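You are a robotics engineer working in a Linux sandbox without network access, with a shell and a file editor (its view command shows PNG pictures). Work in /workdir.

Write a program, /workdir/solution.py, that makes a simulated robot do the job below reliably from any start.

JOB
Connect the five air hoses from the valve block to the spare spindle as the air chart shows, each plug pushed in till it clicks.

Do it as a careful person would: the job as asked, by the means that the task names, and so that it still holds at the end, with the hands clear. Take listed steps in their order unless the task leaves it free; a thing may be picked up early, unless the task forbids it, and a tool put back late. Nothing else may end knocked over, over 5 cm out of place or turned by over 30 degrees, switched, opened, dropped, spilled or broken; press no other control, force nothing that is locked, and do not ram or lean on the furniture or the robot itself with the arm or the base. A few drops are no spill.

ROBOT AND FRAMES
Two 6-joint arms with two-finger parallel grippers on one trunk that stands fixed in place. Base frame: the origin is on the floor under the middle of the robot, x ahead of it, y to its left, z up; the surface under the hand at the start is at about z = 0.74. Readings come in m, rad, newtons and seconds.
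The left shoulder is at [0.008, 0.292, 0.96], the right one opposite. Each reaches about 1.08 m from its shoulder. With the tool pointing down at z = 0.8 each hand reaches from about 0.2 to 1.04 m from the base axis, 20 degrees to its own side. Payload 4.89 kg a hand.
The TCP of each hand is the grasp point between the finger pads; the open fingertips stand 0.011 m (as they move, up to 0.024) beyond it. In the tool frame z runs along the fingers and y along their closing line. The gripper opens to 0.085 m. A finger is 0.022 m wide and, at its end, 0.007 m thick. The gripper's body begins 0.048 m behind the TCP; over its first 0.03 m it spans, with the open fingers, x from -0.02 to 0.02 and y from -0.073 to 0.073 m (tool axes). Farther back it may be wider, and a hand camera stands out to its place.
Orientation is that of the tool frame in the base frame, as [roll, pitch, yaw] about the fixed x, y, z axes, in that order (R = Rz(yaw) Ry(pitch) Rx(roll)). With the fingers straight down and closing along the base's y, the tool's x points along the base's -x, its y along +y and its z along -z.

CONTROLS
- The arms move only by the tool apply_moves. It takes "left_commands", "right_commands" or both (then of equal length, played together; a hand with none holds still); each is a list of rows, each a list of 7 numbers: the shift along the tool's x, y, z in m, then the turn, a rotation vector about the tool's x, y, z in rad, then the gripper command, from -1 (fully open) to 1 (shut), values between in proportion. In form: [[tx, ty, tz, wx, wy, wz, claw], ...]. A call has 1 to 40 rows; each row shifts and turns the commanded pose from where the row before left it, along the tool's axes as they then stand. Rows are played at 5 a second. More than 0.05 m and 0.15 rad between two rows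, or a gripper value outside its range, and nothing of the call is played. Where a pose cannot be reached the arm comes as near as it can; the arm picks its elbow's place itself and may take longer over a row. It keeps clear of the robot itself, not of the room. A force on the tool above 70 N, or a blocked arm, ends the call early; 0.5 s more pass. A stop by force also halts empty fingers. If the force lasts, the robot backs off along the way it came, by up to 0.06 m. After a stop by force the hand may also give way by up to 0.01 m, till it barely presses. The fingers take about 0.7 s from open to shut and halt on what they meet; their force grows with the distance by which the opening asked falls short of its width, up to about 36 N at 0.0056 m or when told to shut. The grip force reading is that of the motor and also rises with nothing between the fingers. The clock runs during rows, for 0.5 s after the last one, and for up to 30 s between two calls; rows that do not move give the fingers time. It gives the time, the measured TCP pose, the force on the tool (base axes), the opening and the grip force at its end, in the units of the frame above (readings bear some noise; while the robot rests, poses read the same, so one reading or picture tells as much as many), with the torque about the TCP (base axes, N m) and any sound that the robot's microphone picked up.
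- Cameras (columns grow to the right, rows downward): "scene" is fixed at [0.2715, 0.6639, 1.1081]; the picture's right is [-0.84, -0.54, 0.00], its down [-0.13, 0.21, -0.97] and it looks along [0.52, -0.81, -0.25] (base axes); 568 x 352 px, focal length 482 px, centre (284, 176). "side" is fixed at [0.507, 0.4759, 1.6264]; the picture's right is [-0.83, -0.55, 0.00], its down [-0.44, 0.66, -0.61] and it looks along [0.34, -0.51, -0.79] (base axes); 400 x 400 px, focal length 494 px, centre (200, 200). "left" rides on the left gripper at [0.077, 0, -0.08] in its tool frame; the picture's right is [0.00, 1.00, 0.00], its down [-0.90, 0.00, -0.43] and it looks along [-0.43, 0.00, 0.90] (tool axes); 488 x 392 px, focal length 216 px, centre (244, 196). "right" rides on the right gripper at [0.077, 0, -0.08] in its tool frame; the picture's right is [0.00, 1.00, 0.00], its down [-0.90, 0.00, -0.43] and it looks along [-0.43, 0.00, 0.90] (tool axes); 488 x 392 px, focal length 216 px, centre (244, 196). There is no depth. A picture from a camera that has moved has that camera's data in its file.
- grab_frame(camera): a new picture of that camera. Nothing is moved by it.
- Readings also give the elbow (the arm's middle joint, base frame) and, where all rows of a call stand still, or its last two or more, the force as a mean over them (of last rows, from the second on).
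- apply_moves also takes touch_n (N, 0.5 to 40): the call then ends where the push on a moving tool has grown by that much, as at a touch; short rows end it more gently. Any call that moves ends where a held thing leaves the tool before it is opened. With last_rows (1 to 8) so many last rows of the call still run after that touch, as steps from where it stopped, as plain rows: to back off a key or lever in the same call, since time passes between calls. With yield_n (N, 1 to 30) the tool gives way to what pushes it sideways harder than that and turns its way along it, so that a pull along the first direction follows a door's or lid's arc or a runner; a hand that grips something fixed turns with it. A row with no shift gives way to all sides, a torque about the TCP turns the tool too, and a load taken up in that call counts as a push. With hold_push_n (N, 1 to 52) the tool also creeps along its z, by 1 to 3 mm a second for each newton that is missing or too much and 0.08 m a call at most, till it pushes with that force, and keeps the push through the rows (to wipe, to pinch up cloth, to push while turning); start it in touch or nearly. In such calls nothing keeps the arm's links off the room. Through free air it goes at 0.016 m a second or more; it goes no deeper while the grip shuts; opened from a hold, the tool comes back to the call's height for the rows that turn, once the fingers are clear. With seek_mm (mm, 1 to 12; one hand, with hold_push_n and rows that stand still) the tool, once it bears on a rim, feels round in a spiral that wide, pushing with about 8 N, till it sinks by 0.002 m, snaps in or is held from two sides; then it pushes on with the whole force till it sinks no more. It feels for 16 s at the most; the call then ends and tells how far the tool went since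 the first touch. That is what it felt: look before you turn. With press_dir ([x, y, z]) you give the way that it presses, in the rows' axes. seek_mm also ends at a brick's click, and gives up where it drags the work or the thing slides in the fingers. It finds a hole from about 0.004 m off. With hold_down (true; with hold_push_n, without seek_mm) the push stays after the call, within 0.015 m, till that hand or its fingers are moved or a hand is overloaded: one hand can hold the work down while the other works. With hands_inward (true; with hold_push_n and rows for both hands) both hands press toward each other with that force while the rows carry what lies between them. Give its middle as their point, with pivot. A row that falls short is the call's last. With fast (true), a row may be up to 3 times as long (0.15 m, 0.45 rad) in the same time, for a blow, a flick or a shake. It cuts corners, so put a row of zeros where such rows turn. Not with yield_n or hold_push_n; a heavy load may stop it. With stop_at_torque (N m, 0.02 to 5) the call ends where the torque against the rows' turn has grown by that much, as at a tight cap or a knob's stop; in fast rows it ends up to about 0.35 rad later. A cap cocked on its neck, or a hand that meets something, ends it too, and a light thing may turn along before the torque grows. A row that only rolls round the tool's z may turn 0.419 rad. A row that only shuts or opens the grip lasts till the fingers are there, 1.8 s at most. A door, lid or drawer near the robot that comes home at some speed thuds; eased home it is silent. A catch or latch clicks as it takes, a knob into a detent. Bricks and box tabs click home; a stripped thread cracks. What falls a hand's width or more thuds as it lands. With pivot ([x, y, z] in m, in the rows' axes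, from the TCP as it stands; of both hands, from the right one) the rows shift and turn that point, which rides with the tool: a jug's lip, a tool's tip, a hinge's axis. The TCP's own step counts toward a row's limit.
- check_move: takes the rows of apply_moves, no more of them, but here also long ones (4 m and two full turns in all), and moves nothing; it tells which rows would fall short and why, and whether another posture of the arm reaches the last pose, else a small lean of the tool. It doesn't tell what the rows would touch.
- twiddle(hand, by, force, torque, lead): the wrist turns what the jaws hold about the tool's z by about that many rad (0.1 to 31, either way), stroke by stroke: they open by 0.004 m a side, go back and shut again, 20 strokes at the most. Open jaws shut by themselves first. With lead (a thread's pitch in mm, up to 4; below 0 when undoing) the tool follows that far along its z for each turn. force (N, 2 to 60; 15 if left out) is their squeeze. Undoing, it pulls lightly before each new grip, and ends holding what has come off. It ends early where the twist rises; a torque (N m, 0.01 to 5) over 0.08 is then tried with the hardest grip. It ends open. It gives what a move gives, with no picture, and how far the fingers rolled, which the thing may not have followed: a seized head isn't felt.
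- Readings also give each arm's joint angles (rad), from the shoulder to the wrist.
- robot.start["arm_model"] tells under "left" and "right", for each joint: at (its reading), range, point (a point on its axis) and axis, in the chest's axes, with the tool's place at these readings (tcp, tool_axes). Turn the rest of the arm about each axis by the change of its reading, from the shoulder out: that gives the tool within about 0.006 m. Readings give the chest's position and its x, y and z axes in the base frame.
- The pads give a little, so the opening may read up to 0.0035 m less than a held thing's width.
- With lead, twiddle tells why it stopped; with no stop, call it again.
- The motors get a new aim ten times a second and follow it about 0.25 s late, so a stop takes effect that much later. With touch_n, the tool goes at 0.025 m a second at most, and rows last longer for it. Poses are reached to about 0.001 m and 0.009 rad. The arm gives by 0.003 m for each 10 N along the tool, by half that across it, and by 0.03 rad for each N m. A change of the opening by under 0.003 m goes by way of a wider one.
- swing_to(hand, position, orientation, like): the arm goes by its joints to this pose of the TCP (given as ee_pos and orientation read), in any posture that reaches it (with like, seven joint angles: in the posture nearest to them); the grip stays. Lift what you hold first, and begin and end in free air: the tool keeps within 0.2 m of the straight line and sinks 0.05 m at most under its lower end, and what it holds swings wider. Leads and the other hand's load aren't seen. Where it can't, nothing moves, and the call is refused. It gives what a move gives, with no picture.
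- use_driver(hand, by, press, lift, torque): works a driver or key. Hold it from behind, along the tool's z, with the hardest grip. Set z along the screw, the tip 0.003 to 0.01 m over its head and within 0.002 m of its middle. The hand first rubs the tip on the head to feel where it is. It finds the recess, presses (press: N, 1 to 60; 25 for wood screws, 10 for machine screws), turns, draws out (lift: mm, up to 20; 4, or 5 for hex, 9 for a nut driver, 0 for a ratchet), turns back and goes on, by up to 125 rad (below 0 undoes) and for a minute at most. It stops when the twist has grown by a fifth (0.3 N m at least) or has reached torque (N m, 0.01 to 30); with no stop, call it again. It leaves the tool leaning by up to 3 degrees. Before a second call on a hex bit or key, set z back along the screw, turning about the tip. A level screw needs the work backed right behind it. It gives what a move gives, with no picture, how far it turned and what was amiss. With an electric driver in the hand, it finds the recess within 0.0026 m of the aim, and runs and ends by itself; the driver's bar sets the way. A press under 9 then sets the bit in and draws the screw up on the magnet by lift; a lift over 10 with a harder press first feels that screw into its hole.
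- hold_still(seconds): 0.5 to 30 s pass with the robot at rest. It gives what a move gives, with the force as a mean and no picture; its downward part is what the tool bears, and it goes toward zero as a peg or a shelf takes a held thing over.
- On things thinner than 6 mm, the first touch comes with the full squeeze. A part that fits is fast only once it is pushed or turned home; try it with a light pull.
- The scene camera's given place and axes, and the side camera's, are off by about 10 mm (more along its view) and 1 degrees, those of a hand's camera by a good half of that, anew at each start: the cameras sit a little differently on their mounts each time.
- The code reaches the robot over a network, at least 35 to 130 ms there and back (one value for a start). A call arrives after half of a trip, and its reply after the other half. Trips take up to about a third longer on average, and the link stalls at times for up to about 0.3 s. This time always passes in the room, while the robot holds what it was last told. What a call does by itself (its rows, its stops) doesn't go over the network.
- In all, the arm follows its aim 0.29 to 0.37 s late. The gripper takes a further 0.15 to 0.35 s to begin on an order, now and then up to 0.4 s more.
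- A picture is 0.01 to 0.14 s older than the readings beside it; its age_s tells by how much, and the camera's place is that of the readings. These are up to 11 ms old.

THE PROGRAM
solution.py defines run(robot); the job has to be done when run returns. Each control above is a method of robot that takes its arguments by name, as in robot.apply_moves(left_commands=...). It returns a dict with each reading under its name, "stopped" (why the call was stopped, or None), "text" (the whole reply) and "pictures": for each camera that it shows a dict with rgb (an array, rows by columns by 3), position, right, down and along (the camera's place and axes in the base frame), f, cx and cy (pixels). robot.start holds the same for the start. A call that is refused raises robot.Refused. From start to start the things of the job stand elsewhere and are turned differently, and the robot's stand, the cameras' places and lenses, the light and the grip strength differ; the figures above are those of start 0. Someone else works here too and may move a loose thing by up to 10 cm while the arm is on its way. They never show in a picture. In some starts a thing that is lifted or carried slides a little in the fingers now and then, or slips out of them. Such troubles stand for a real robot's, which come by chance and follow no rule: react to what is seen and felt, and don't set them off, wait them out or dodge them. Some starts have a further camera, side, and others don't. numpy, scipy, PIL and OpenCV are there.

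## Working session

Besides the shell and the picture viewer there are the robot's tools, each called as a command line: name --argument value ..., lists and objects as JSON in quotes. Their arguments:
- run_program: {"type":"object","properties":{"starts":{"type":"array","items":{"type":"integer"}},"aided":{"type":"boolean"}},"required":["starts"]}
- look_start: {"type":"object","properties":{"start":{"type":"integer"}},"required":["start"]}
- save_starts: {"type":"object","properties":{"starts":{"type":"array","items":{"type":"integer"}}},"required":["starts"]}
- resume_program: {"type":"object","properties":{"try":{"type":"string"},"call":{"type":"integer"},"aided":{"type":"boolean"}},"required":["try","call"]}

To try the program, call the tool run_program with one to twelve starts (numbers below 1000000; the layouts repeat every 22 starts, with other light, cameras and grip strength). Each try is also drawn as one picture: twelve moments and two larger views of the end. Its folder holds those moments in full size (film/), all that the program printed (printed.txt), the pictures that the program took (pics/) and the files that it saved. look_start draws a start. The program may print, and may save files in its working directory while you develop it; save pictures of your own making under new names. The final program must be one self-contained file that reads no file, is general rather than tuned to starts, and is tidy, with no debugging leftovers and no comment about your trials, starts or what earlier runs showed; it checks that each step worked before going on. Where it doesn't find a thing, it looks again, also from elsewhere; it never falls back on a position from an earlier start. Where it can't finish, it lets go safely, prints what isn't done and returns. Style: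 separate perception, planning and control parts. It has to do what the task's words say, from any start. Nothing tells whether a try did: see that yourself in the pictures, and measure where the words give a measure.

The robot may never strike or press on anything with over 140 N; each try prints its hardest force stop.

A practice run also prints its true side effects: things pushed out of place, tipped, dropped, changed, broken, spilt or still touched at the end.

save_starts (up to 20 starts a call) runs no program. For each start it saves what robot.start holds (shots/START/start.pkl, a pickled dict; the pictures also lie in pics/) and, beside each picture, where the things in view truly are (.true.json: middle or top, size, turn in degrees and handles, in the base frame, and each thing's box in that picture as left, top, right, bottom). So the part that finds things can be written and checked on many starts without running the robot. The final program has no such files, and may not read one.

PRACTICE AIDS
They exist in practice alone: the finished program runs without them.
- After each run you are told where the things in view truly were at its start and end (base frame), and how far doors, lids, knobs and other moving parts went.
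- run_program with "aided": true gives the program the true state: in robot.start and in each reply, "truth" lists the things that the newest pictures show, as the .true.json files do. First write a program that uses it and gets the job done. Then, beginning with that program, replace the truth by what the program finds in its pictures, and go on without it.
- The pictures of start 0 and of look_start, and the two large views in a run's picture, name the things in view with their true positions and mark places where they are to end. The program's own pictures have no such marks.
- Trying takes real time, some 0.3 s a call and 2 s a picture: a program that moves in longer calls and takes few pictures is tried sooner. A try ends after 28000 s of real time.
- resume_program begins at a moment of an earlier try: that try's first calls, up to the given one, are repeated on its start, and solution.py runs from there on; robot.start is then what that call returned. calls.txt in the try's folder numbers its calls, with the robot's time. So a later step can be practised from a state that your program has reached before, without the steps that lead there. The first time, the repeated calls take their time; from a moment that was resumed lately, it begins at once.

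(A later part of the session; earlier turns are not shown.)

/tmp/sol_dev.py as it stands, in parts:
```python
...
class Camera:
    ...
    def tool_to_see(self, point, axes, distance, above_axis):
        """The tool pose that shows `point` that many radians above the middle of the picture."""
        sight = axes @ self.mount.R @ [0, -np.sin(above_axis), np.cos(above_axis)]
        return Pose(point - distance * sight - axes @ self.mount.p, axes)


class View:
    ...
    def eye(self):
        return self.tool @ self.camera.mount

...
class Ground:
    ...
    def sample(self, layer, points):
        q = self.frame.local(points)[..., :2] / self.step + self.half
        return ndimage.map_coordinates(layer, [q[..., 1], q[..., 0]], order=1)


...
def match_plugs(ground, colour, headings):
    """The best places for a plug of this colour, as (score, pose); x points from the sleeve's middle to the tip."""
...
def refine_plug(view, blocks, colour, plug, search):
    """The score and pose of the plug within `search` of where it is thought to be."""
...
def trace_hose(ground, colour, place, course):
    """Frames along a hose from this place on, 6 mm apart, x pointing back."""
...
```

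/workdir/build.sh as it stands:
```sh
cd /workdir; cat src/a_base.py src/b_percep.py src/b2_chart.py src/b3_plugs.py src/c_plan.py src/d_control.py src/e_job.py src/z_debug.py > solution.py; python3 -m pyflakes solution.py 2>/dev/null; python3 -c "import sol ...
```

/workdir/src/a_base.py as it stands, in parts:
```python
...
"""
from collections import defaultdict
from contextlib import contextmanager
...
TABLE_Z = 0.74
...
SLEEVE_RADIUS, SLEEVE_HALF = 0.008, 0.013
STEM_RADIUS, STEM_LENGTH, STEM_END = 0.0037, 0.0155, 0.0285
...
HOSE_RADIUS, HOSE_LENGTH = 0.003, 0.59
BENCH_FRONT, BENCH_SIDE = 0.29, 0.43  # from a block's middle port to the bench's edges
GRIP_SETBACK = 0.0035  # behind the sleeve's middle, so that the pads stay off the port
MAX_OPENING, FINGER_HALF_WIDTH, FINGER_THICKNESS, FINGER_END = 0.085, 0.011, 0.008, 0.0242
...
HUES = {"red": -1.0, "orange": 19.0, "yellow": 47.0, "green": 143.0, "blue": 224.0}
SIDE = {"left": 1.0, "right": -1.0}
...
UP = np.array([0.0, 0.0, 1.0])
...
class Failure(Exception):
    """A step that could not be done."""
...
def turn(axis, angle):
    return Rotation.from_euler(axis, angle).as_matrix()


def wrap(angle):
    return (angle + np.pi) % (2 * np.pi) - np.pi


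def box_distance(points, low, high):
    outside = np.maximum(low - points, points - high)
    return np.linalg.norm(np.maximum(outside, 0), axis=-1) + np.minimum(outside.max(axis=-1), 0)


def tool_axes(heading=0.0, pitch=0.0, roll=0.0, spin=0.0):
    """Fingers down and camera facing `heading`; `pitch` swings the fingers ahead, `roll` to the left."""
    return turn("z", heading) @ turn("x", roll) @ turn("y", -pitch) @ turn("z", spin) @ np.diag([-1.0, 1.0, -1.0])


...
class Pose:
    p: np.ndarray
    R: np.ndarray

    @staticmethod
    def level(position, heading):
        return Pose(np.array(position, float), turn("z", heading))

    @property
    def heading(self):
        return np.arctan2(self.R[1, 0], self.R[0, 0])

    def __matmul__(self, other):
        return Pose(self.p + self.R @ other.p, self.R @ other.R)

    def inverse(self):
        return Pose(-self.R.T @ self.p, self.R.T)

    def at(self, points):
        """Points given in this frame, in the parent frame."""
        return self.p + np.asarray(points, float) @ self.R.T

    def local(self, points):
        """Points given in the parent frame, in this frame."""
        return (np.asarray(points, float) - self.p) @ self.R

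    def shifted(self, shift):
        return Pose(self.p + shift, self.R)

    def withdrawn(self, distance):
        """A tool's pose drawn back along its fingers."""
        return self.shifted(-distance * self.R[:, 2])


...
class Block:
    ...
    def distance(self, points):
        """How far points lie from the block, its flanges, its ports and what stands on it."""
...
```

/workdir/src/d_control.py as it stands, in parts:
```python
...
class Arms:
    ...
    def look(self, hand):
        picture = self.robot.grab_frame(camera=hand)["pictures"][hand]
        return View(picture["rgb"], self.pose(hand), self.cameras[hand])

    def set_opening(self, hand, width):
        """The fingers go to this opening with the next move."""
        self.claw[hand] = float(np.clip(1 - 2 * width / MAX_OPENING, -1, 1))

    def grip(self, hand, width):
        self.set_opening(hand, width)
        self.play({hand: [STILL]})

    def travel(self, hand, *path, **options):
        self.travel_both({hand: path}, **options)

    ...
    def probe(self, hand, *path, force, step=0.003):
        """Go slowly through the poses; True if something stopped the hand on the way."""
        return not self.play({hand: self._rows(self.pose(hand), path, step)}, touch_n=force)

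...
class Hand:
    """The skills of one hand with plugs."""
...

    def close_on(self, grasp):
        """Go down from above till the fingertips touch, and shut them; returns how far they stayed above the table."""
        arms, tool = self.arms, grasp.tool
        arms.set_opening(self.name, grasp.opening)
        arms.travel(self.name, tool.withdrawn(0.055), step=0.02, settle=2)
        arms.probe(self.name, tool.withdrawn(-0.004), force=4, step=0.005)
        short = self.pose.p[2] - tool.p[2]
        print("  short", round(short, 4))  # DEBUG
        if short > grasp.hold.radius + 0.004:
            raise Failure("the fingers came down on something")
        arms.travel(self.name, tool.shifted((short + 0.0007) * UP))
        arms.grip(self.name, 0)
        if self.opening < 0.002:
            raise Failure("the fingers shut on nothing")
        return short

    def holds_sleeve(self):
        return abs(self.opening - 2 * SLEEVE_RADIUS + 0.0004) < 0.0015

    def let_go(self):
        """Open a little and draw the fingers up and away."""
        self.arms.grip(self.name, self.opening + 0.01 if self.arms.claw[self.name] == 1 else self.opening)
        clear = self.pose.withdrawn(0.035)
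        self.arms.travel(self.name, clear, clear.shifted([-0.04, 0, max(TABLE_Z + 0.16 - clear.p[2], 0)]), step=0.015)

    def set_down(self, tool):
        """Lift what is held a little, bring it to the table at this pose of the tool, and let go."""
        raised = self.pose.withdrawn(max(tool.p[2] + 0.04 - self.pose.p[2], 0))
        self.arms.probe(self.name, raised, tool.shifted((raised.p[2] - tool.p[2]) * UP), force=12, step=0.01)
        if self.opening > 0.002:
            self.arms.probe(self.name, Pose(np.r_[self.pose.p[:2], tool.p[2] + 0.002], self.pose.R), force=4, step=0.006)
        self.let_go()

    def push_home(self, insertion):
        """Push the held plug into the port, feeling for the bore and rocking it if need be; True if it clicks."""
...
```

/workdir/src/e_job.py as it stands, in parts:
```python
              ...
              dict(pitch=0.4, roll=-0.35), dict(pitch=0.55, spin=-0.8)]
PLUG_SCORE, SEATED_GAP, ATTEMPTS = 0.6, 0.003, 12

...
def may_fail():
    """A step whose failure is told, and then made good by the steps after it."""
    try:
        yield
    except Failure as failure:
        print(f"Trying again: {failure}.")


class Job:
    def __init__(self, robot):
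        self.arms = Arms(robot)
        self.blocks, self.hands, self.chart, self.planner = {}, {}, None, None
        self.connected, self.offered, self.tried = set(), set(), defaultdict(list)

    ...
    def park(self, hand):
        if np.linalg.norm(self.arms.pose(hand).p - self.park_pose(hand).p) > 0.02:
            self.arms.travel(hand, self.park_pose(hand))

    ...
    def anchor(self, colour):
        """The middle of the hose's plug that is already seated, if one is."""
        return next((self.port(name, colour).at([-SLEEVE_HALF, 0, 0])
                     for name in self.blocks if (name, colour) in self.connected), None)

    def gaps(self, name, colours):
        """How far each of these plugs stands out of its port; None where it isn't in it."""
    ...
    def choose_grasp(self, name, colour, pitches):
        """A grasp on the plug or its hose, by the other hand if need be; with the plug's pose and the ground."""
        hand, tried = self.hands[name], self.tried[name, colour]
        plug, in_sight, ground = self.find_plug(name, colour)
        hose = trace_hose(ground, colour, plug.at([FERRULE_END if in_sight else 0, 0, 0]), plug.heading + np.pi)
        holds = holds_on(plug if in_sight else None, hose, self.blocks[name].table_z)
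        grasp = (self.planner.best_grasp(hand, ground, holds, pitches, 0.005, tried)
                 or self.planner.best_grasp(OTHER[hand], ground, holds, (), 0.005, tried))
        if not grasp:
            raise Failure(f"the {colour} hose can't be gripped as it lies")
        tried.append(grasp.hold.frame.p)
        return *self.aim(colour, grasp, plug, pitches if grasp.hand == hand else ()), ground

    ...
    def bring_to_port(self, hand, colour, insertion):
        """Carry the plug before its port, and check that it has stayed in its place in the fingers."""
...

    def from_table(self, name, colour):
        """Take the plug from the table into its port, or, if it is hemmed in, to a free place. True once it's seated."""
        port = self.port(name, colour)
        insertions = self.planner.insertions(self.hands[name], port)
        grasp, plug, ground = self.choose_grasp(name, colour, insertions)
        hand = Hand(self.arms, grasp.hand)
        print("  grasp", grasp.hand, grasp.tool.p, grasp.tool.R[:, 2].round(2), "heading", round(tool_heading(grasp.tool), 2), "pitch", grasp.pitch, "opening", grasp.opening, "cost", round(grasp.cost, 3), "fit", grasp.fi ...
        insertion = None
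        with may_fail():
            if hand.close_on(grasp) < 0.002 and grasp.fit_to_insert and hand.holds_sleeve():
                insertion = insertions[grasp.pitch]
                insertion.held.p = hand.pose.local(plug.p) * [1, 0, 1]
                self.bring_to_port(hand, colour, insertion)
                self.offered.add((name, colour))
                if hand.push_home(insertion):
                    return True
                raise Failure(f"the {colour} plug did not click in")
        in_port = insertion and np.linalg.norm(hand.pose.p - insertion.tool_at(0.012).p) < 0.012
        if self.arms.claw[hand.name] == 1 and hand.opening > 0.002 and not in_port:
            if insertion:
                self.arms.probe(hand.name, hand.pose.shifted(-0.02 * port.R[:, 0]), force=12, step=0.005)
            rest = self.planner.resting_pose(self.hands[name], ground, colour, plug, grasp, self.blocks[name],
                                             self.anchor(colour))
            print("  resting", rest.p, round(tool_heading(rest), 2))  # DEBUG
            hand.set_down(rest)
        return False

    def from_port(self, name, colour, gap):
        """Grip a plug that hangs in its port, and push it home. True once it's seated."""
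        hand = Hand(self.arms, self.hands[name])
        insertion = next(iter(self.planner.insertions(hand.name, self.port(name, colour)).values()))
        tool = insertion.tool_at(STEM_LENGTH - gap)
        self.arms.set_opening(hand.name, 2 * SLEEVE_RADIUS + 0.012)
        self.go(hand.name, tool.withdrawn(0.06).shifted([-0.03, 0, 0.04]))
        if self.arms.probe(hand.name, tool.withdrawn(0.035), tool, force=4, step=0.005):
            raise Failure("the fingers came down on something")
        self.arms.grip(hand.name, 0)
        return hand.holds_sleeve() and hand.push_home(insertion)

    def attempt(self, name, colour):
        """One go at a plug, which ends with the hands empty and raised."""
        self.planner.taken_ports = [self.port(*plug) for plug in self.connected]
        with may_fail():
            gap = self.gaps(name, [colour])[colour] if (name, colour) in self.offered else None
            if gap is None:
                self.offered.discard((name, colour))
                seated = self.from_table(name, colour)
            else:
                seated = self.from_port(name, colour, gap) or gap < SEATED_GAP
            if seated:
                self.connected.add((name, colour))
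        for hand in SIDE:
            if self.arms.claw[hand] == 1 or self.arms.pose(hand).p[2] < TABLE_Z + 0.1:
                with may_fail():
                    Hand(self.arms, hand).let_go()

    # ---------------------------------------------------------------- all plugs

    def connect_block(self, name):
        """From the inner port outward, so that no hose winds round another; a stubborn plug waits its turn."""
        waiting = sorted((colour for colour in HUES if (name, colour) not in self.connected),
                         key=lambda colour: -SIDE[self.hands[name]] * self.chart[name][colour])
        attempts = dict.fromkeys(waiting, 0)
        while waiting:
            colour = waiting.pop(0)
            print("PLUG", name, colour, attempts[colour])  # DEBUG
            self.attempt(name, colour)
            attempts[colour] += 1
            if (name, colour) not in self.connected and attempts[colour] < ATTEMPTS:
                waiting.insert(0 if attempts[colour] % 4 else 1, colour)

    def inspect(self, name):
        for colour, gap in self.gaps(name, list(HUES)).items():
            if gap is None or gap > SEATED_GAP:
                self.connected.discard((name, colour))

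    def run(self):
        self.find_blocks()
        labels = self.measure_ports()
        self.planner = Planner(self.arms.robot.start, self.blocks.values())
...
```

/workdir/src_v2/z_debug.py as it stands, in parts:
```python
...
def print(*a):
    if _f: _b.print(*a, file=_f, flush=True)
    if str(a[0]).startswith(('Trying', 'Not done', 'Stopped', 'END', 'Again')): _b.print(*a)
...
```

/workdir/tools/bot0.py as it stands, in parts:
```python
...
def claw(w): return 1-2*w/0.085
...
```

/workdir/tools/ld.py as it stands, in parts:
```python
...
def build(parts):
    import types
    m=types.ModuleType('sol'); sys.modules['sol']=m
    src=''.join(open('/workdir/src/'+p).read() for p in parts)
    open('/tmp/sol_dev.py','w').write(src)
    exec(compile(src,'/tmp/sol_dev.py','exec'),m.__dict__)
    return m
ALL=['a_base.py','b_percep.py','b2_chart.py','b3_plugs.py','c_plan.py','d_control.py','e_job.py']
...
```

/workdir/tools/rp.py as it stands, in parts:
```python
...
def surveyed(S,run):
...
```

```bash
cd /workdir && cat > src/c_plan.py <<'E'
# ======================================================================================
# Planning
# ======================================================================================

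class Reach:
    """The kinematics of one arm, from the robot's own model of it."""

    def __init__(self, model, chest):
        self.home, self.limits = np.array(model["at"]), np.array(model["range"])
        self.points, self.axes = chest.at(model["point"]), np.array(model["axis"]) @ chest.R.T
        tool_turn = Rotation.from_matrix(np.array(model["tool_axes"]).T)
        self.tool = chest @ Pose(np.array(model["tcp"]), tool_turn.as_matrix())

    def forward(self, angles):
        """The tool's pose and each joint's place and axis."""
        link, points, axes = Pose(np.zeros(3), np.eye(3)), [], []
        for point, axis, change in zip(self.points, self.axes, angles - self.home):
            points.append(link.at(point))
            axes.append(link.R @ axis)
            R = cv2.Rodrigues(axis * change)[0]
            link = link @ Pose(point - R @ point, R)
        return link @ self.tool, np.array(points), np.array(axes)

    def joint_places(self, tool):
        """Where the joints stand with the tool at this pose; None if the arm can't get there with ease."""
        angles = self.home.copy()
        angles[-1] += (tool_heading(tool) - tool_heading(self.tool)) * self.axes[-1, 2]
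        for _ in range(25):
            pose, points, axes = self.forward(angles)
            error = np.r_[tool.p - pose.p, Rotation.from_matrix(tool.R @ pose.R.T).as_rotvec()]
            if np.abs(error).max() < 1e-3:
                room = np.minimum(angles - self.limits[:, 0], self.limits[:, 1] - angles)
                return points if (room >= [0.1, 0.1, -1, 0.42, 0.1, 0.1, 0.2]).all() else None
            jacobian = np.hstack([np.cross(axes, pose.p - points), axes]).T
            change = jacobian.T @ np.linalg.solve(jacobian @ jacobian.T + 1e-4 * np.eye(6), error)
            angles += change * min(1, 0.5 / np.abs(change).max())
        return None


def tool_heading(tool):
    return np.arctan2(-tool.R[1, 0], -tool.R[0, 0])


def gripper_outline(opening):
    """Points on the outside of the gripper and its camera, in the tool frame."""
    half = opening / 2
    heights = np.arange(0, 0.12, 0.006)
    wide = np.interp(heights, [0, 0.02, 0.037, 0.051, 0.087], [*(half + np.array([0.008, 0.013, 0.015, 0.031])), 0.062])
    thick = np.interp(heights, [0.04, 0.05, 0.1, 0.11], [FINGER_HALF_WIDTH, 0.02, 0.02, 0.04])
    fingers = [[a * x, b * y, FINGER_END - height] for height, x, y in zip(heights, thick, wide)
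               for a, b in product((-1, 0, 1), repeat=2)]
    return np.array(fingers + list(product((0.06, 0.11), (-0.03, 0, 0.03), (-0.065, -0.11))))


@dataclass
class Hold:
    """A place on a sleeve or hose where it could be gripped; the hand would face along the frame's x."""
    frame: Pose
    radius: float
    cost: float
    faces_tip: bool = False


@dataclass
class Grasp:
    """A tool pose with the fingertips down at the table: either side of a hold or, shut, behind it as a rake."""
    hand: str
    hold: Hold
    tool: Pose
    opening: float
    cost: float
    insertion_pitch: float = None  # given if the plug can go into its port as it's then held

    @property
    def above(self):
        return self.tool.withdrawn(0.11)


@dataclass
class Insertion:
    """A plug in the fingers and the port that it goes into. Depths are those of its tip in the port."""
    port: Pose
    held: Pose

    def tool_at(self, depth):
        return self.port @ Pose.level([depth - STEM_END, 0, 0], 0) @ self.held.inverse()

    def depth(self, tool):
        return self.port.local((tool @ self.held).at([STEM_END, 0, 0]))[0]


def holds_on(plug, hose, block):
    """The holds on a plug's sleeve, if it is in sight, and along its hose, as far as they lie on the bench."""
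    def frame(place, heading, radius):
        return Pose.level([*place[:2], block.table_z + radius], wrap(heading))

    holds = []
    if plug:
        holds += [Hold(frame(plug.at([-GRIP_SETBACK, 0, 0]), plug.heading, SLEEVE_RADIUS), SLEEVE_RADIUS, 0.0, True),
                  Hold(frame(plug.p, plug.heading + np.pi, SLEEVE_RADIUS), SLEEVE_RADIUS, 0.01)]
    for index, about in product(range(2, len(hose), 3), (0, np.pi)):
        holds.append(Hold(frame(hose[index].p, hose[index].heading + about, HOSE_RADIUS), HOSE_RADIUS,
                          0.04 + 0.004 * index + 0.002 * about))
    return [hold for hold in holds if block.from_edge(hold.frame.p) > 0]


def pinches(hand, ground, hold, insertion_pitches):
    """The ways to grip a hold. On a sleeve, a finger may come down on a hose beside it."""
    on_sleeve = hold.radius == SLEEVE_RADIUS
    leans = (list(product((0, 0.15, 0.3, -0.15), 0.12 * np.arange(-4, 5))) if on_sleeve
             else [(0, 0), (0.15, 0), (-0.15, 0), (0, 0.1), (0, -0.1)])
    for play in (0.012, 0.006):
        opening = 2 * hold.radius + play
        outer = opening / 2 + FINGER_THICKNESS
        prints = [[[x, side * y, 0] for x in np.linspace(-0.013, 0.013, 14)
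                   for y in np.linspace(hold.radius + 0.0035, outer + 0.002, 7)] for side in (-1, 1)]
        clutter = ground.sample(ground.cluttered, hold.frame.at(prints)).mean(axis=1).max()
        cluttered = clutter > 0.03
        if cluttered and not on_sleeve:
            continue
        for pitch, roll in leans:
            axes = tool_axes(hold.frame.heading, pitch, roll)
            raised = outer * abs(np.sin(roll)) + FINGER_HALF_WIDTH * abs(np.sin(pitch))
            if raised < hold.radius + (0.001 if on_sleeve else -0.001):
                tool = Pose(hold.frame.p + ((hold.radius - raised) / -axes[2, 2] - FINGER_END) * axes[:, 2], axes)
                fit = hold.faces_tip and raised < 0.004 and pitch in insertion_pitches
                cost = (hold.cost - play + 0.1 * raised / hold.radius + (0 if fit else 0.08)
                        + cluttered * (0.1 + 0.1 * clutter))
                yield Grasp(hand, hold, tool, opening, cost, pitch if fit else None)


def rakes(hand, hold):
    """The ways to slant the shut fingers in behind a hose that lies across the robot's front."""
    beyond = hold.frame.R[:, 1] * np.sign(hold.frame.R[0, 1])
    if hold.radius == HOSE_RADIUS and beyond[0] > 0.75:
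        for lean, behind in product((0.35, 0.55, 0.75), (0.008, 0.005)):
            axes = tool_axes(hold.frame.heading, roll=lean * np.sign(hold.frame.R[0, 1]))
            corner = hold.frame.p + behind * beyond - HOSE_RADIUS * UP
            tips = corner + FINGER_THICKNESS * (np.cos(lean) * beyond + np.sin(lean) * UP)
            yield Grasp(hand, hold, Pose(tips, axes).withdrawn(FINGER_END), 0.0,
                        0.22 + 0.5 * hold.cost + 0.02 * lean - 5 * behind)


class Planner:
    """Chooses grasps, leans and resting places that the arms can reach without touching anything."""

    def __init__(self, start, blocks):
        chest = Pose(np.array(start["chest position"]), np.array(start["chest axes"]).T)
        self.reach = {hand: Reach(start["arm_model"][hand], chest) for hand in SIDE}
        self.blocks, self.taken_ports = list(blocks), []
        self.wall = min(block.frame.p[1] for block in self.blocks) - BENCH_SIDE - 0.015

    def reaches(self, hand, tool):
        if tool.at(gripper_outline(0.03))[:, 1].min() < self.wall + 0.02:
            return False
        joints = self.reach[hand].joint_places(tool)
        return joints is not None and joints[3:, 1].min() > self.wall + 0.08

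    def clearance(self, tool, opening):
        """How far the gripper stays from the blocks and from the plugs and hoses that stand out of them."""
        outline = tool.at(gripper_outline(opening))
        plugs = [box_distance(port.local(outline), [-0.07, -SLEEVE_RADIUS, -0.012], [0, SLEEVE_RADIUS, SLEEVE_RADIUS])
                 for port in self.taken_ports]
        return np.min([block.distance(outline) for block in self.blocks] + plugs)

    def viewpoint(self, hand, camera, point, distance):
        """The pose from which the hand sees a point most nearly from above."""
        tools = [camera.tool_to_see(point, tool_axes(pitch=pitch), distance, 0.25) for pitch in (-0.1, 0.1, 0.3, 0.5)]
        return next((tool for tool in tools if self.reaches(hand, tool)), tools[-1])

    def insertions(self, hand, port):
        """For each pitch of the hand that gets to the port, the insertion with the least roll about its axis."""
        found = {}
        for pitch, roll in product((0, 0.15, 0.3), -SIDE[hand] * np.array([0, 0.15, 0.3, 0.45])):
            axes = tool_axes(pitch=pitch)
            held = Pose(axes.T @ [GRIP_SETBACK, 0, 0] + [0, 0, FINGER_END - 0.007], axes.T)
            insertion = Insertion(Pose(port.p, port.R @ turn("x", roll)), held)
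            if pitch not in found and self.reaches(hand, insertion.tool_at(STEM_LENGTH + 0.008).shifted(0.02 * UP)):
                found[pitch] = insertion
        return found

    def best_grasp(self, hand, ground, holds, insertion_pitches, margin, tried=()):
        """The most promising grasp that can be reached, shunning the places `tried` in vain; or None."""
        def cost(grasp):
            return grasp.cost + 0.1 * sum(np.linalg.norm(grasp.hold.frame.p - place) < 0.015 for place in tried)

        grasps = []
        for hold in holds:
            grasps += pinches(hand, ground, hold, insertion_pitches)
            if any(block.distance(hold.frame.p) < 0.045 for block in self.blocks):
                grasps += rakes(hand, hold)
        return next((grasp for grasp in sorted(grasps, key=cost)
                     if self.clearance(grasp.tool, grasp.opening) > margin and self.reaches(hand, grasp.above)), None)

    def resting_pose(self, hand, ground, colour, plug, grasp, block, anchor):
        """Where to set the tool down so that the plug it carries lies free for `hand` in front of the block.

        `anchor` is where the hose's other end is fast, if it is.
        """
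        others = ground.cluttered - ground.layers[colour] > 0.4
        room = ndimage.distance_transform_edt(~others & (ground.seen > 0.5)) * ground.step
        in_plug = plug.inverse() @ grasp.tool
        spots = block.frame.at(list(product(np.arange(-0.17, -0.075, 0.01), np.arange(-0.3, 0.305, 0.01), [0])))
        spots[:, 2] = plug.p[2]
        spots = spots[np.linalg.norm(spots - plug.p, axis=1) > 0.02]
        if anchor is not None:
            spots = spots[np.linalg.norm(spots - anchor, axis=1) < max(np.linalg.norm(plug.p - anchor), 0.5) + 0.01]
        near = np.linalg.norm(in_plug.p) < 0.08
        headings = np.clip(plug.heading, -1.9, 1.9) + np.linspace(-0.6, 0.6, 5) if near else [plug.heading]
        pushing = np.maximum(plug.local(spots)[:, 0] * -1, 0)
        options = []
        for heading in headings:
            way = turn("z", heading)[:, 0]
            free = np.min([ground.sample(room, spots + along * way) + extra
                           for along, extra in ((-0.045, 0.02), (-0.02, 0.005), (0, 0), (0.02, 0.008))], axis=0)
            costs = (np.linalg.norm(spots - plug.p, axis=1) + pushing + 0.05 * abs(heading - plug.heading)
                     + 12 * np.maximum(0.04 - free, 0))
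            options += [(cost, spot, heading) for cost, spot in zip(costs, spots)]
        for _, spot, heading in sorted(options, key=lambda option: option[0])[:900:3]:
            tool = Pose.level(spot, heading) @ in_plug
            if (block.from_edge(tool.p) > 0.04 and self.clearance(tool, grasp.opening) > 0.005
                    and abs(tool_heading(tool) - tool_heading(grasp.tool)) < 3
                    and self.reaches(grasp.hand, tool.withdrawn(0.06))
                    and self.reaches(hand, Pose(spot + 0.14 * UP, tool_axes(heading, 0.15)))):
                return tool
        return grasp.tool


E
python3 - <<'E'
def sub(f,a,b,n=1):
    s=open(f).read(); assert s.count(a)>=1,(f,a); open(f,'w').write(s.replace(a,b) if n==0 else s.replace(a,b,n))
A,C,D,E='src/a_base.py','src/c_plan.py','src/d_control.py','src/e_job.py'
sub(C,"np.maximum(plug.local(spots)[:, 0] * -1, 0)","np.maximum(-plug.local(spots)[:, 0], 0)")
sub(A,"""    @property
    def outlines(self):""","""    def from_edge(self, point):
        \"\"\"How far inside the bench's front edge a point lies.\"\"\"
        return self.frame.local(point)[0] + BENCH_FRONT

    @property
    def outlines(self):""")
s=open(D).read(); i=s.index("    def close_on("); j=s.index("    def holds_sleeve")
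s=s[:i]+'''    def touch_down(self, grasp):
        """Go in along the fingers till they touch, and ease off; returns how far they stayed above the table."""
        arms, tool = self.arms, grasp.tool
        arms.set_opening(self.name, grasp.opening)
        arms.travel(self.name, tool.withdrawn(0.055), step=0.02, settle=2)
        arms.probe(self.name, tool.withdrawn(-0.004), force=4, step=0.005)
        short = self.pose.p[2] - tool.p[2]
        print("  short", round(short, 4))  # DEBUG
        if short > grasp.hold.radius + 0.004:
            raise Failure("the fingers came down on something")
        arms.travel(self.name, tool.shifted((short + 0.0007) * UP))
        return short

    def close_on(self, grasp):
        """Grip a hold; once more a little higher, if a hose was pinched along with a sleeve."""
        short = self.touch_down(grasp)
        self.arms.grip(self.name, 0)
        if self.opening > 2 * SLEEVE_RADIUS + 0.0008 and short < 0.004:
            self.arms.grip(self.name, grasp.opening)
            self.arms.travel(self.name, grasp.tool.shifted(0.005 * UP), settle=1)
            self.arms.grip(self.name, 0)
        if self.opening < 0.002:
            raise Failure("the fingers shut on nothing")

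    def rake(self, grasp):
        """Draw a hose out from under the ports with the shut fingers."""
        self.touch_down(grasp)
        self.arms.probe(self.name, self.pose.shifted([-0.045, 0, 0]), force=8, step=0.005)
        self.arms.travel(self.name, self.pose.shifted([0.003, 0, 0.03]), step=0.01)

'''+s[j:]
open(D,'w').write(s)
sub(E,"holds_on(plug if in_sight else None, hose, self.blocks[name].table_z)","holds_on(plug if in_sight else None, hose, self.blocks[name])")
s=open(E).read(); i=s.index("    def from_table("); j=s.index("    def from_port")
s=s[:i]+'''    def from_table(self, name, colour, insertions):
        """Take a plug from the table into its port or, failing that, to a free place. True once it's seated."""
        grasp, plug, ground = self.choose_grasp(name, colour, insertions)
        hand, insertion = Hand(self.arms, grasp.hand), None
        print("  grasp", grasp.hand[0], grasp.tool.p[:2].round(3), grasp.tool.R[:, 2].round(2), "h", round(tool_heading(grasp.tool), 2), "o", round(grasp.opening * 1e3), "cost", round(grasp.cost, 2), "fit", grasp.insertion_pitch)  # DEBUG
        if grasp.opening == 0:
            hand.rake(grasp)
            return False
        with may_fail():
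            hand.close_on(grasp)
            if grasp.insertion_pitch is not None and hand.holds_sleeve():
                insertion = insertions[grasp.insertion_pitch]
                insertion.held.p = hand.pose.local(plug.p) * [1, 0, 1]
                self.bring_to_port(hand, colour, insertion)
                self.offered.add((name, colour))
                if hand.push_home(insertion):
                    return True
                raise Failure(f"the {colour} plug did not click in")
        in_port = insertion and np.linalg.norm(hand.pose.p - insertion.tool_at(0.012).p) < 0.012
        if self.arms.claw[hand.name] == 1 and hand.opening > 0.002 and not in_port:
            if insertion:
                self.arms.probe(hand.name, hand.pose.shifted(-0.02 * insertion.port.R[:, 0]), force=12, step=0.005)
            rest = self.planner.resting_pose(self.hands[name], ground, colour, plug, grasp, self.blocks[name],
                                             self.anchor(colour))
            print("  resting", rest.p[:2].round(3), round(tool_heading(rest), 2))  # DEBUG
            hand.set_down(rest)
        return False

'''+s[j:]
i=s.index("    def attempt("); j=s.index("    def inspect")
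s=s[:i]+'''    def attempt(self, name, colour):
        """One go at connecting a plug."""
        gap = self.gaps(name, [colour])[colour] if (name, colour) in self.offered else None
        if gap is None:
            self.offered.discard((name, colour))
            seated = self.from_table(name, colour, self.planner.insertions(self.hands[name], self.port(name, colour)))
        else:
            seated = self.from_port(name, colour, gap) or gap < SEATED_GAP
        if seated:
            self.connected.add((name, colour))

    # ---------------------------------------------------------------- all plugs

    @contextmanager
    def step(self):
        """A piece of work that may fail, and ends with the hands empty and raised."""
        self.planner.taken_ports = [self.port(*plug) for plug in self.connected]
        with may_fail():
            yield
        for hand in SIDE:
            if self.arms.claw[hand] == 1 or self.arms.pose(hand).p[2] < TABLE_Z + 0.1:
                with may_fail():
                    Hand(self.arms, hand).let_go()

    def ends_near_edge(self):
        """The hoses whose loose spindle end lies so near the bench's edge that other hoses could push it off."""
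        hand, block = self.hands["spindle"], self.blocks["spindle"]
        self.arms.set_opening(hand, MAX_OPENING)
        self.park(hand)
        middle = block.frame.at([0.04 - BENCH_FRONT, 0.13 * SIDE[hand], 0])
        ground = self.ground(self.arms.look(hand), middle, (0.1, 0.3), 0.002, SLEEVE_RADIUS)
        print("  edge", {c[0]: [(round(float(s), 2), round(float(block.from_edge(p.p)), 3)) for s, p in match_plugs(ground, c, np.radians(np.arange(0, 360, 15)))[:1] if s > 0.45] for c in HUES})  # DEBUG
        return [colour for colour in HUES if ("spindle", colour) not in self.connected
                and any(score > 0.55 and block.from_edge(plug.p) < EDGE_MARGIN
                        for score, plug in match_plugs(ground, colour, np.radians(np.arange(0, 360, 15))))]

    def secure_ends(self, next_plug):
        endangered = []
        with self.step():
            endangered = self.ends_near_edge()
        for colour in endangered:
            if ("spindle", colour) != next_plug and self.secured[colour] < 3:
                self.secured[colour] += 1
                print("PLUG secure", colour)  # DEBUG
                with self.step():
                    self.from_table("spindle", colour, insertions={})

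    def connect_block(self, name):
        """From the inner port outward, so that no hose winds round another; a stubborn plug waits its turn."""
        waiting = sorted((colour for colour in HUES if (name, colour) not in self.connected),
                         key=lambda colour: -SIDE[self.hands[name]] * self.chart[name][colour])
        attempts = Counter()
        while waiting:
            colour = waiting.pop(0)
            if not attempts[colour]:
                self.secure_ends((name, colour))
            print("PLUG", name, colour, attempts[colour])  # DEBUG
            with self.step():
                self.attempt(name, colour)
            attempts[colour] += 1
            if (name, colour) not in self.connected and attempts[colour] < ATTEMPTS:
                waiting.insert(0 if attempts[colour] % 4 else 1, colour)

'''+s[j:]
s=s.replace("""                with may_fail():
                    self.inspect""","""                with self.step():
                    self.inspect""")
s=s.replace("PLUG_SCORE, SEATED_GAP, ATTEMPTS = 0.6, 0.003, 12","PLUG_SCORE, SEATED_GAP, EDGE_MARGIN, ATTEMPTS = 0.6, 0.003, 0.06, 12")
s=s.replace("self.connected, self.offered, self.tried = set(), set(), defaultdict(list)","self.connected, self.offered, self.tried, self.secured = set(), set(), defaultdict(list), Counter()")
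open(E,'w').write(s)
sub(A,"from collections import defaultdict","from collections import Counter, defaultdict")
E
sh build.sh; cat > tools/q1.py <<'E'
from rp import *
S=build(ALL)
for run,k,c in (('011_start3',24,'orange'),('011_start19',24,'red'),('014_start16',24,'orange'),('014_start20',56,'yellow')):
    J,V,L=surveyed(S,run)
    v=V[k]; b=J.blocks['valve']
    g=J.ground(v,b.frame.at([-0.15,0.11,-0.042]),(0.27,0.38),0.002,0.008)
    pl=S.match_plugs(g,c,np.radians(np.arange(0,360,15)))[0][1]; sc,pl=S.refine_plug(v,J.blocks.values(),c,pl,0.004)
    hose=S.trace_hose(g,c,pl.at([S.FERRULE_END,0,0]),pl.heading+np.pi)
    ins=J.planner.insertions('left',J.port('valve',c))
    if k>30: J.planner.taken_ports=[b.port(i) for i in (3,4)]
    for h in ('left',):
        t=time.time(); G=J.planner.best_grasp(h,g,S.holds_on(pl,hose,b),ins,0.005)
        print(h,pl.p,len(hose),G and (G.hold.frame.p,G.tool.R[:,2],G.opening,G.cost,J.planner.clearance(G.tool,G.opening), J.planner.resting_pose('left',g,c,pl,G,b,None).p),time.time()-t)
E
cd tools; python3 q1.py
```

```text
left [0.856 0.142 0.747] 50 (array([0.856, 0.139, 0.747]), array([ 0.462, -0.   , -0.887]), 0.022, np.float64(0.18367255419110218), np.float64(0.006513506690118112), array([0.775, 0.302, 0.77 ])) 0.4664907455444336
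left [0.875 0.175 0.748] 18 (array([0.86 , 0.043, 0.743]), array([ 0.681, -0.032, -0.732]), 0.0, 0.24900000000000003, np.float64(0.006411338736328453), array([0.718, 0.053, 0.763])) 0.37981629371643066
left [0.861 0.182 0.748] 57 (array([0.861, 0.139, 0.743]), array([ 0.682,  0.003, -0.732]), 0.0, 0.219, np.float64(0.006082955290185309), array([0.733, 0.142, 0.763])) 0.33636021614074707
left [0.858 0.201 0.748] 60 (array([0.86 , 0.159, 0.743]), array([ 0.681,  0.023, -0.732]), 0.0, 0.219, np.float64(0.005920308357936766), array([0.795, 0.163, 0.764])) 0.46792030334472656
```

run_program --starts '[16,20,2,4]'

```text
start 16: the program ran to its end; ended at 633 s after 327 calls; force stops 0; side effects: none; picture: runs/015_start16/film.png
truly, at the start (base frame, m): green air hose middle [0.705, -0.168, 0.745]; green hose plug middle [0.634, 0.156, 0.748], turned 6.0 degrees; green hose plug middle [0.756, -0.494, 0.748], turned 178.0 degrees; blue air hose middle [0.685, -0.033, 0.744]; blue hose plug middle [0.666, 0.286, 0.748], turned 12.0 degrees; blue hose plug middle [0.676, -0.354, 0.748], turned -178.0 degrees; orange air hose middle [0.864, -0.149, 0.744]; orange hose plug middle [0.861, 0.185, 0.748], turned 1.0 degrees; orange hose plug middle [0.864, -0.482, 0.748], turned 179.0 degrees; red air hose middle [0.781, -0.072, 0.744]; red hose plug middle [0.78, 0.25, 0.748], turned 180.0 degrees; red hose plug middle [0.785, -0.393, 0.748], turned 1.0 degrees; yellow air hose middle [0.842, -0.025, 0.744]; yellow hose plug middle [0.848, 0.308, 0.748], turned 0.0 degrees; yellow hose plug middle [0.834, -0.359, 0.748], turned 178.0 degrees
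truly, at the end (base frame, m): green air hose middle [0.707, -0.089, 0.759]; green hose plug middle [0.864, 0.031, 0.782], turned 86.0 degrees; green hose plug middle [0.864, -0.255, 0.782], turned -108.0 degrees; blue air hose middle [0.726, 0.001, 0.764]; blue hose plug middle [0.864, 0.193, 0.782], turned 20.0 degrees; blue hose plug middle [0.864, -0.201, 0.782], turned -94.0 degrees; orange air hose middle [0.713, -0.128, 0.761]; orange hose plug middle [0.864, -0.023, 0.782], turned 73.0 degrees; orange hose plug middle [0.864, -0.309, 0.782], turned -88.0 degrees; red air hose middle [0.719, -0.041, 0.76]; red hose plug middle [0.864, 0.139, 0.782], turned 85.0 degrees; red hose plug middle [0.864, -0.147, 0.782], turned -100.0 degrees; yellow air hose middle [0.734, -0.136, 0.757]; yellow hose plug middle [0.864, 0.085, 0.782], turned -75.0 degrees; yellow hose plug middle [0.864, -0.363, 0.782], turned -90.0 degrees
Trying again: the fingers came down on something.
Trying again: the fingers came down on something.
Trying again: the fingers came down on something.
Trying again: the fingers came down on something.
Trying again: the fingers came down on something.
Trying again: the fingers came down on something.
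Trying again: the fingers came down on something.
Trying again: the fingers came down on something.
Trying again: the fingers came down on something.
Trying again: the fingers shut on nothing.
Trying again: the fingers shut on nothing.
END t 632.7 calls 327 cpu 99

start 20: the program ran to its end; ended at 500 s after 253 calls; force stops 0; side effects: none; picture: runs/015_start20/film.png
truly, at the start (base frame, m): green air hose middle [0.701, 0.056, 0.745]; green hose plug middle [0.683, 0.388, 0.748], turned 180.0 degrees; green hose plug middle [0.717, -0.276, 0.748], turned -2.0 degrees; blue air hose middle [0.636, -0.007, 0.744]; blue hose plug middle [0.657, 0.314, 0.748], turned 44.0 degrees; blue hose plug middle [0.616, -0.328, 0.748], turned 14.0 degrees; orange air hose middle [0.697, -0.039, 0.744]; orange hose plug middle [0.74, 0.291, 0.748], turned -3.0 degrees; orange hose plug middle [0.662, -0.369, 0.748], turned -178.0 degrees; red air hose middle [0.813, 0.025, 0.744]; red hose plug middle [0.867, 0.342, 0.748], turned 170.0 degrees; red hose plug middle [0.761, -0.293, 0.748], turned -9.0 degrees; yellow air hose middle [0.874, -0.13, 0.744]; yellow hose plug middle [0.858, 0.203, 0.748], turned 4.0 degrees; yellow hose plug middle [0.888, -0.463, 0.748], turned -178.0 degrees
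truly, at the end (base frame, m): green air hose middle [0.703, -0.098, 0.764]; green hose plug middle [0.864, 0.031, 0.782], turned -90.0 degrees; green hose plug middle [0.864, -0.255, 0.782], turned -91.0 degrees; blue air hose middle [0.725, -0.006, 0.767]; blue hose plug middle [0.864, 0.193, 0.782], turned -90.0 degrees; blue hose plug middle [0.864, -0.201, 0.782], turned -90.0 degrees; orange air hose middle [0.703, -0.161, 0.759]; orange hose plug middle [0.864, -0.023, 0.782], turned -89.0 degrees; orange hose plug middle [0.864, -0.309, 0.782], turned -90.0 degrees; red air hose middle [0.71, -0.007, 0.758]; red hose plug middle [0.864, 0.139, 0.782], turned 58.0 degrees; red hose plug middle [0.864, -0.147, 0.782], turned -93.0 degrees; yellow air hose middle [0.734, -0.139, 0.757]; yellow hose plug middle [0.864, 0.085, 0.782], turned 90.0 degrees; yellow hose plug middle [0.864, -0.363, 0.782], turned -94.0 degrees
END t 500.0 calls 253 cpu 73

start 2: the program ran to its end; ended at 535 s after 258 calls; force stops 0; side effects: none; picture: runs/015_start2/film.png
truly, at the start (base frame, m): green air hose middle [0.635, -0.057, 0.744]; green hose plug middle [0.625, 0.277, 0.748], turned 3.0 degrees; green hose plug middle [0.643, -0.39, 0.748], turned -179.0 degrees; blue air hose middle [0.704, 0.03, 0.744]; blue hose plug middle [0.709, 0.352, 0.748], turned 178.0 degrees; blue hose plug middle [0.701, -0.291, 0.748], turned 0.0 degrees; orange air hose middle [0.736, -0.084, 0.744]; orange hose plug middle [0.735, 0.249, 0.748], turned 1.0 degrees; orange hose plug middle [0.735, -0.418, 0.748], turned 179.0 degrees; red air hose middle [0.821, 0.016, 0.744]; red hose plug middle [0.797, 0.334, 0.748], turned 178.0 degrees; red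 hose plug middle [0.855, -0.302, 0.748], turned -1.0 degrees; yellow air hose middle [0.842, -0.094, 0.746]; yellow hose plug middle [0.855, 0.237, 0.748], turned -172.0 degrees; yellow hose plug middle [0.827, -0.425, 0.748], turned 5.0 degrees
truly, at the end (base frame, m): green air hose middle [0.702, -0.107, 0.762]; green hose plug middle [0.864, 0.031, 0.782], turned -84.0 degrees; green hose plug middle [0.864, -0.255, 0.782], turned -86.0 degrees; blue air hose middle [0.727, -0.006, 0.763]; blue hose plug middle [0.864, 0.193, 0.782], turned -85.0 degrees; blue hose plug middle [0.864, -0.201, 0.782], turned -90.0 degrees; orange air hose middle [0.703, -0.178, 0.76]; orange hose plug middle [0.864, -0.023, 0.782], turned -90.0 degrees; orange hose plug middle [0.864, -0.309, 0.782], turned -89.0 degrees; red air hose middle [0.725, -0.036, 0.757]; red hose plug middle [0.864, 0.139, 0.782], turned 69.0 degrees; red hose plug middle [0.864, -0.147, 0.782], turned -91.0 degrees; yellow air hose middle [0.731, -0.132, 0.76]; yellow hose plug middle [0.864, 0.085, 0.782], turned -79.0 degrees; yellow hose plug middle [0.864, -0.363, 0.782], turned -96.0 degrees
Trying again: the blue plug has slid in the fingers.
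END t 535.0 calls 258 cpu 75

start 4: the program ran to its end; ended at 537 s after 259 calls; force stops 0; side effects: none; picture: runs/015_start4/film.png
truly, at the start (base frame, m): green air hose middle [0.672, -0.134, 0.744]; green hose plug middle [0.633, 0.196, 0.748], turned 7.0 degrees; green hose plug middle [0.721, -0.463, 0.748], turned -175.0 degrees; blue air hose middle [0.673, 0.07, 0.745]; blue hose plug middle [0.654, 0.39, 0.748], turned -178.0 degrees; blue hose plug middle [0.656, -0.247, 0.748], turned -31.0 degrees; orange air hose middle [0.712, -0.019, 0.744]; orange hose plug middle [0.704, 0.315, 0.748], turned 2.0 degrees; orange hose plug middle [0.719, -0.352, 0.748], turned -180.0 degrees; red air hose middle [0.788, 0.072, 0.744]; red hose plug middle [0.828, 0.39, 0.748], turned 174.0 degrees; red hose plug middle [0.692, -0.229, 0.754], turned -13.0 degrees; yellow air hose middle [0.814, -0.06, 0.744]; yellow hose plug middle [0.864, 0.27, 0.748], turned -8.0 degrees; yellow hose plug middle [0.76, -0.389, 0.748], turned 169.0 degrees
truly, at the end (base frame, m): green air hose middle [0.702, -0.059, 0.761]; green hose plug middle [0.864, 0.081, 0.782], turned -87.0 degrees; green hose plug middle [0.864, -0.205, 0.781], turned -101.0 degrees; blue air hose middle [0.726, 0.038, 0.76]; blue hose plug middle [0.864, 0.243, 0.782], turned 88.0 degrees; blue hose plug middle [0.864, -0.151, 0.782], turned -91.0 degrees; orange air hose middle [0.708, -0.145, 0.759]; orange hose plug middle [0.864, 0.027, 0.782], turned -89.0 degrees; orange hose plug middle [0.864, -0.259, 0.782], turned -88.0 degrees; red air hose middle [0.714, 0.048, 0.758]; red hose plug middle [0.864, 0.189, 0.782], turned 88.0 degrees; red hose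 plug middle [0.864, -0.097, 0.782], turned 93.0 degrees; yellow air hose middle [0.738, -0.078, 0.757]; yellow hose plug middle [0.864, 0.135, 0.782], turned 83.0 degrees; yellow hose plug middle [0.864, -0.313, 0.782], turned -85.0 degrees
Trying again: the fingers came down on something.
END t 536.6 calls 259 cpu 72
```

```bash
cd /workdir && ls && wc -l src/*.py && ls runs | tail -20 && cat build.sh && cat tools/b.sh
```

```text
build.sh
pics
runs
shots
solution.py
src
src_v2
start0
tools
v
  148 src/a_base.py
   79 src/b2_chart.py
  127 src/b3_plugs.py
  179 src/b_percep.py
  228 src/c_plan.py
  161 src/d_control.py
   24 src/e_collect.py
  326 src/e_job.py
   40 src/z_debug.py
 1312 total
008_start9
009_start1
009_start5
009_start7
009_start9
010_start7
011_start19
011_start3
011_start5
011_start7
012_start5
013_start5
014_start12
014_start16
014_start20
014_start3
015_start16
015_start2
015_start20
015_start4
cd /workdir; cat src/a_base.py src/b_percep.py src/b2_chart.py src/b3_plugs.py src/c_plan.py src/d_control.py src/e_job.py src/z_debug.py > solution.py; python3 -m pyflakes solution.py 2>/dev/null; python3 -c "import solution"
# brief log: b.sh run [n]
awk '/^     #/{match($0,/#[0-9]+/); n=substr($0,RSTART,RLENGTH); next} /^  depth|^  HELD|^  short|^calib/{next} /^PLUG/{printf "\n%s %s",n,substr($0,6); next} /^  cand/{split($0,a,"), "); printf " |%s",substr(a[1],9); next} /^  close/{printf " c%s",$2; next} {gsub(/np.float64/,""); gsub(/opening [0-9.]*/,""); gsub(/  +/," "); printf " ;%s",substr($0,1,110)}' runs/$1/debug.txt | cut -c1-260 | head -${2:-200}
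```

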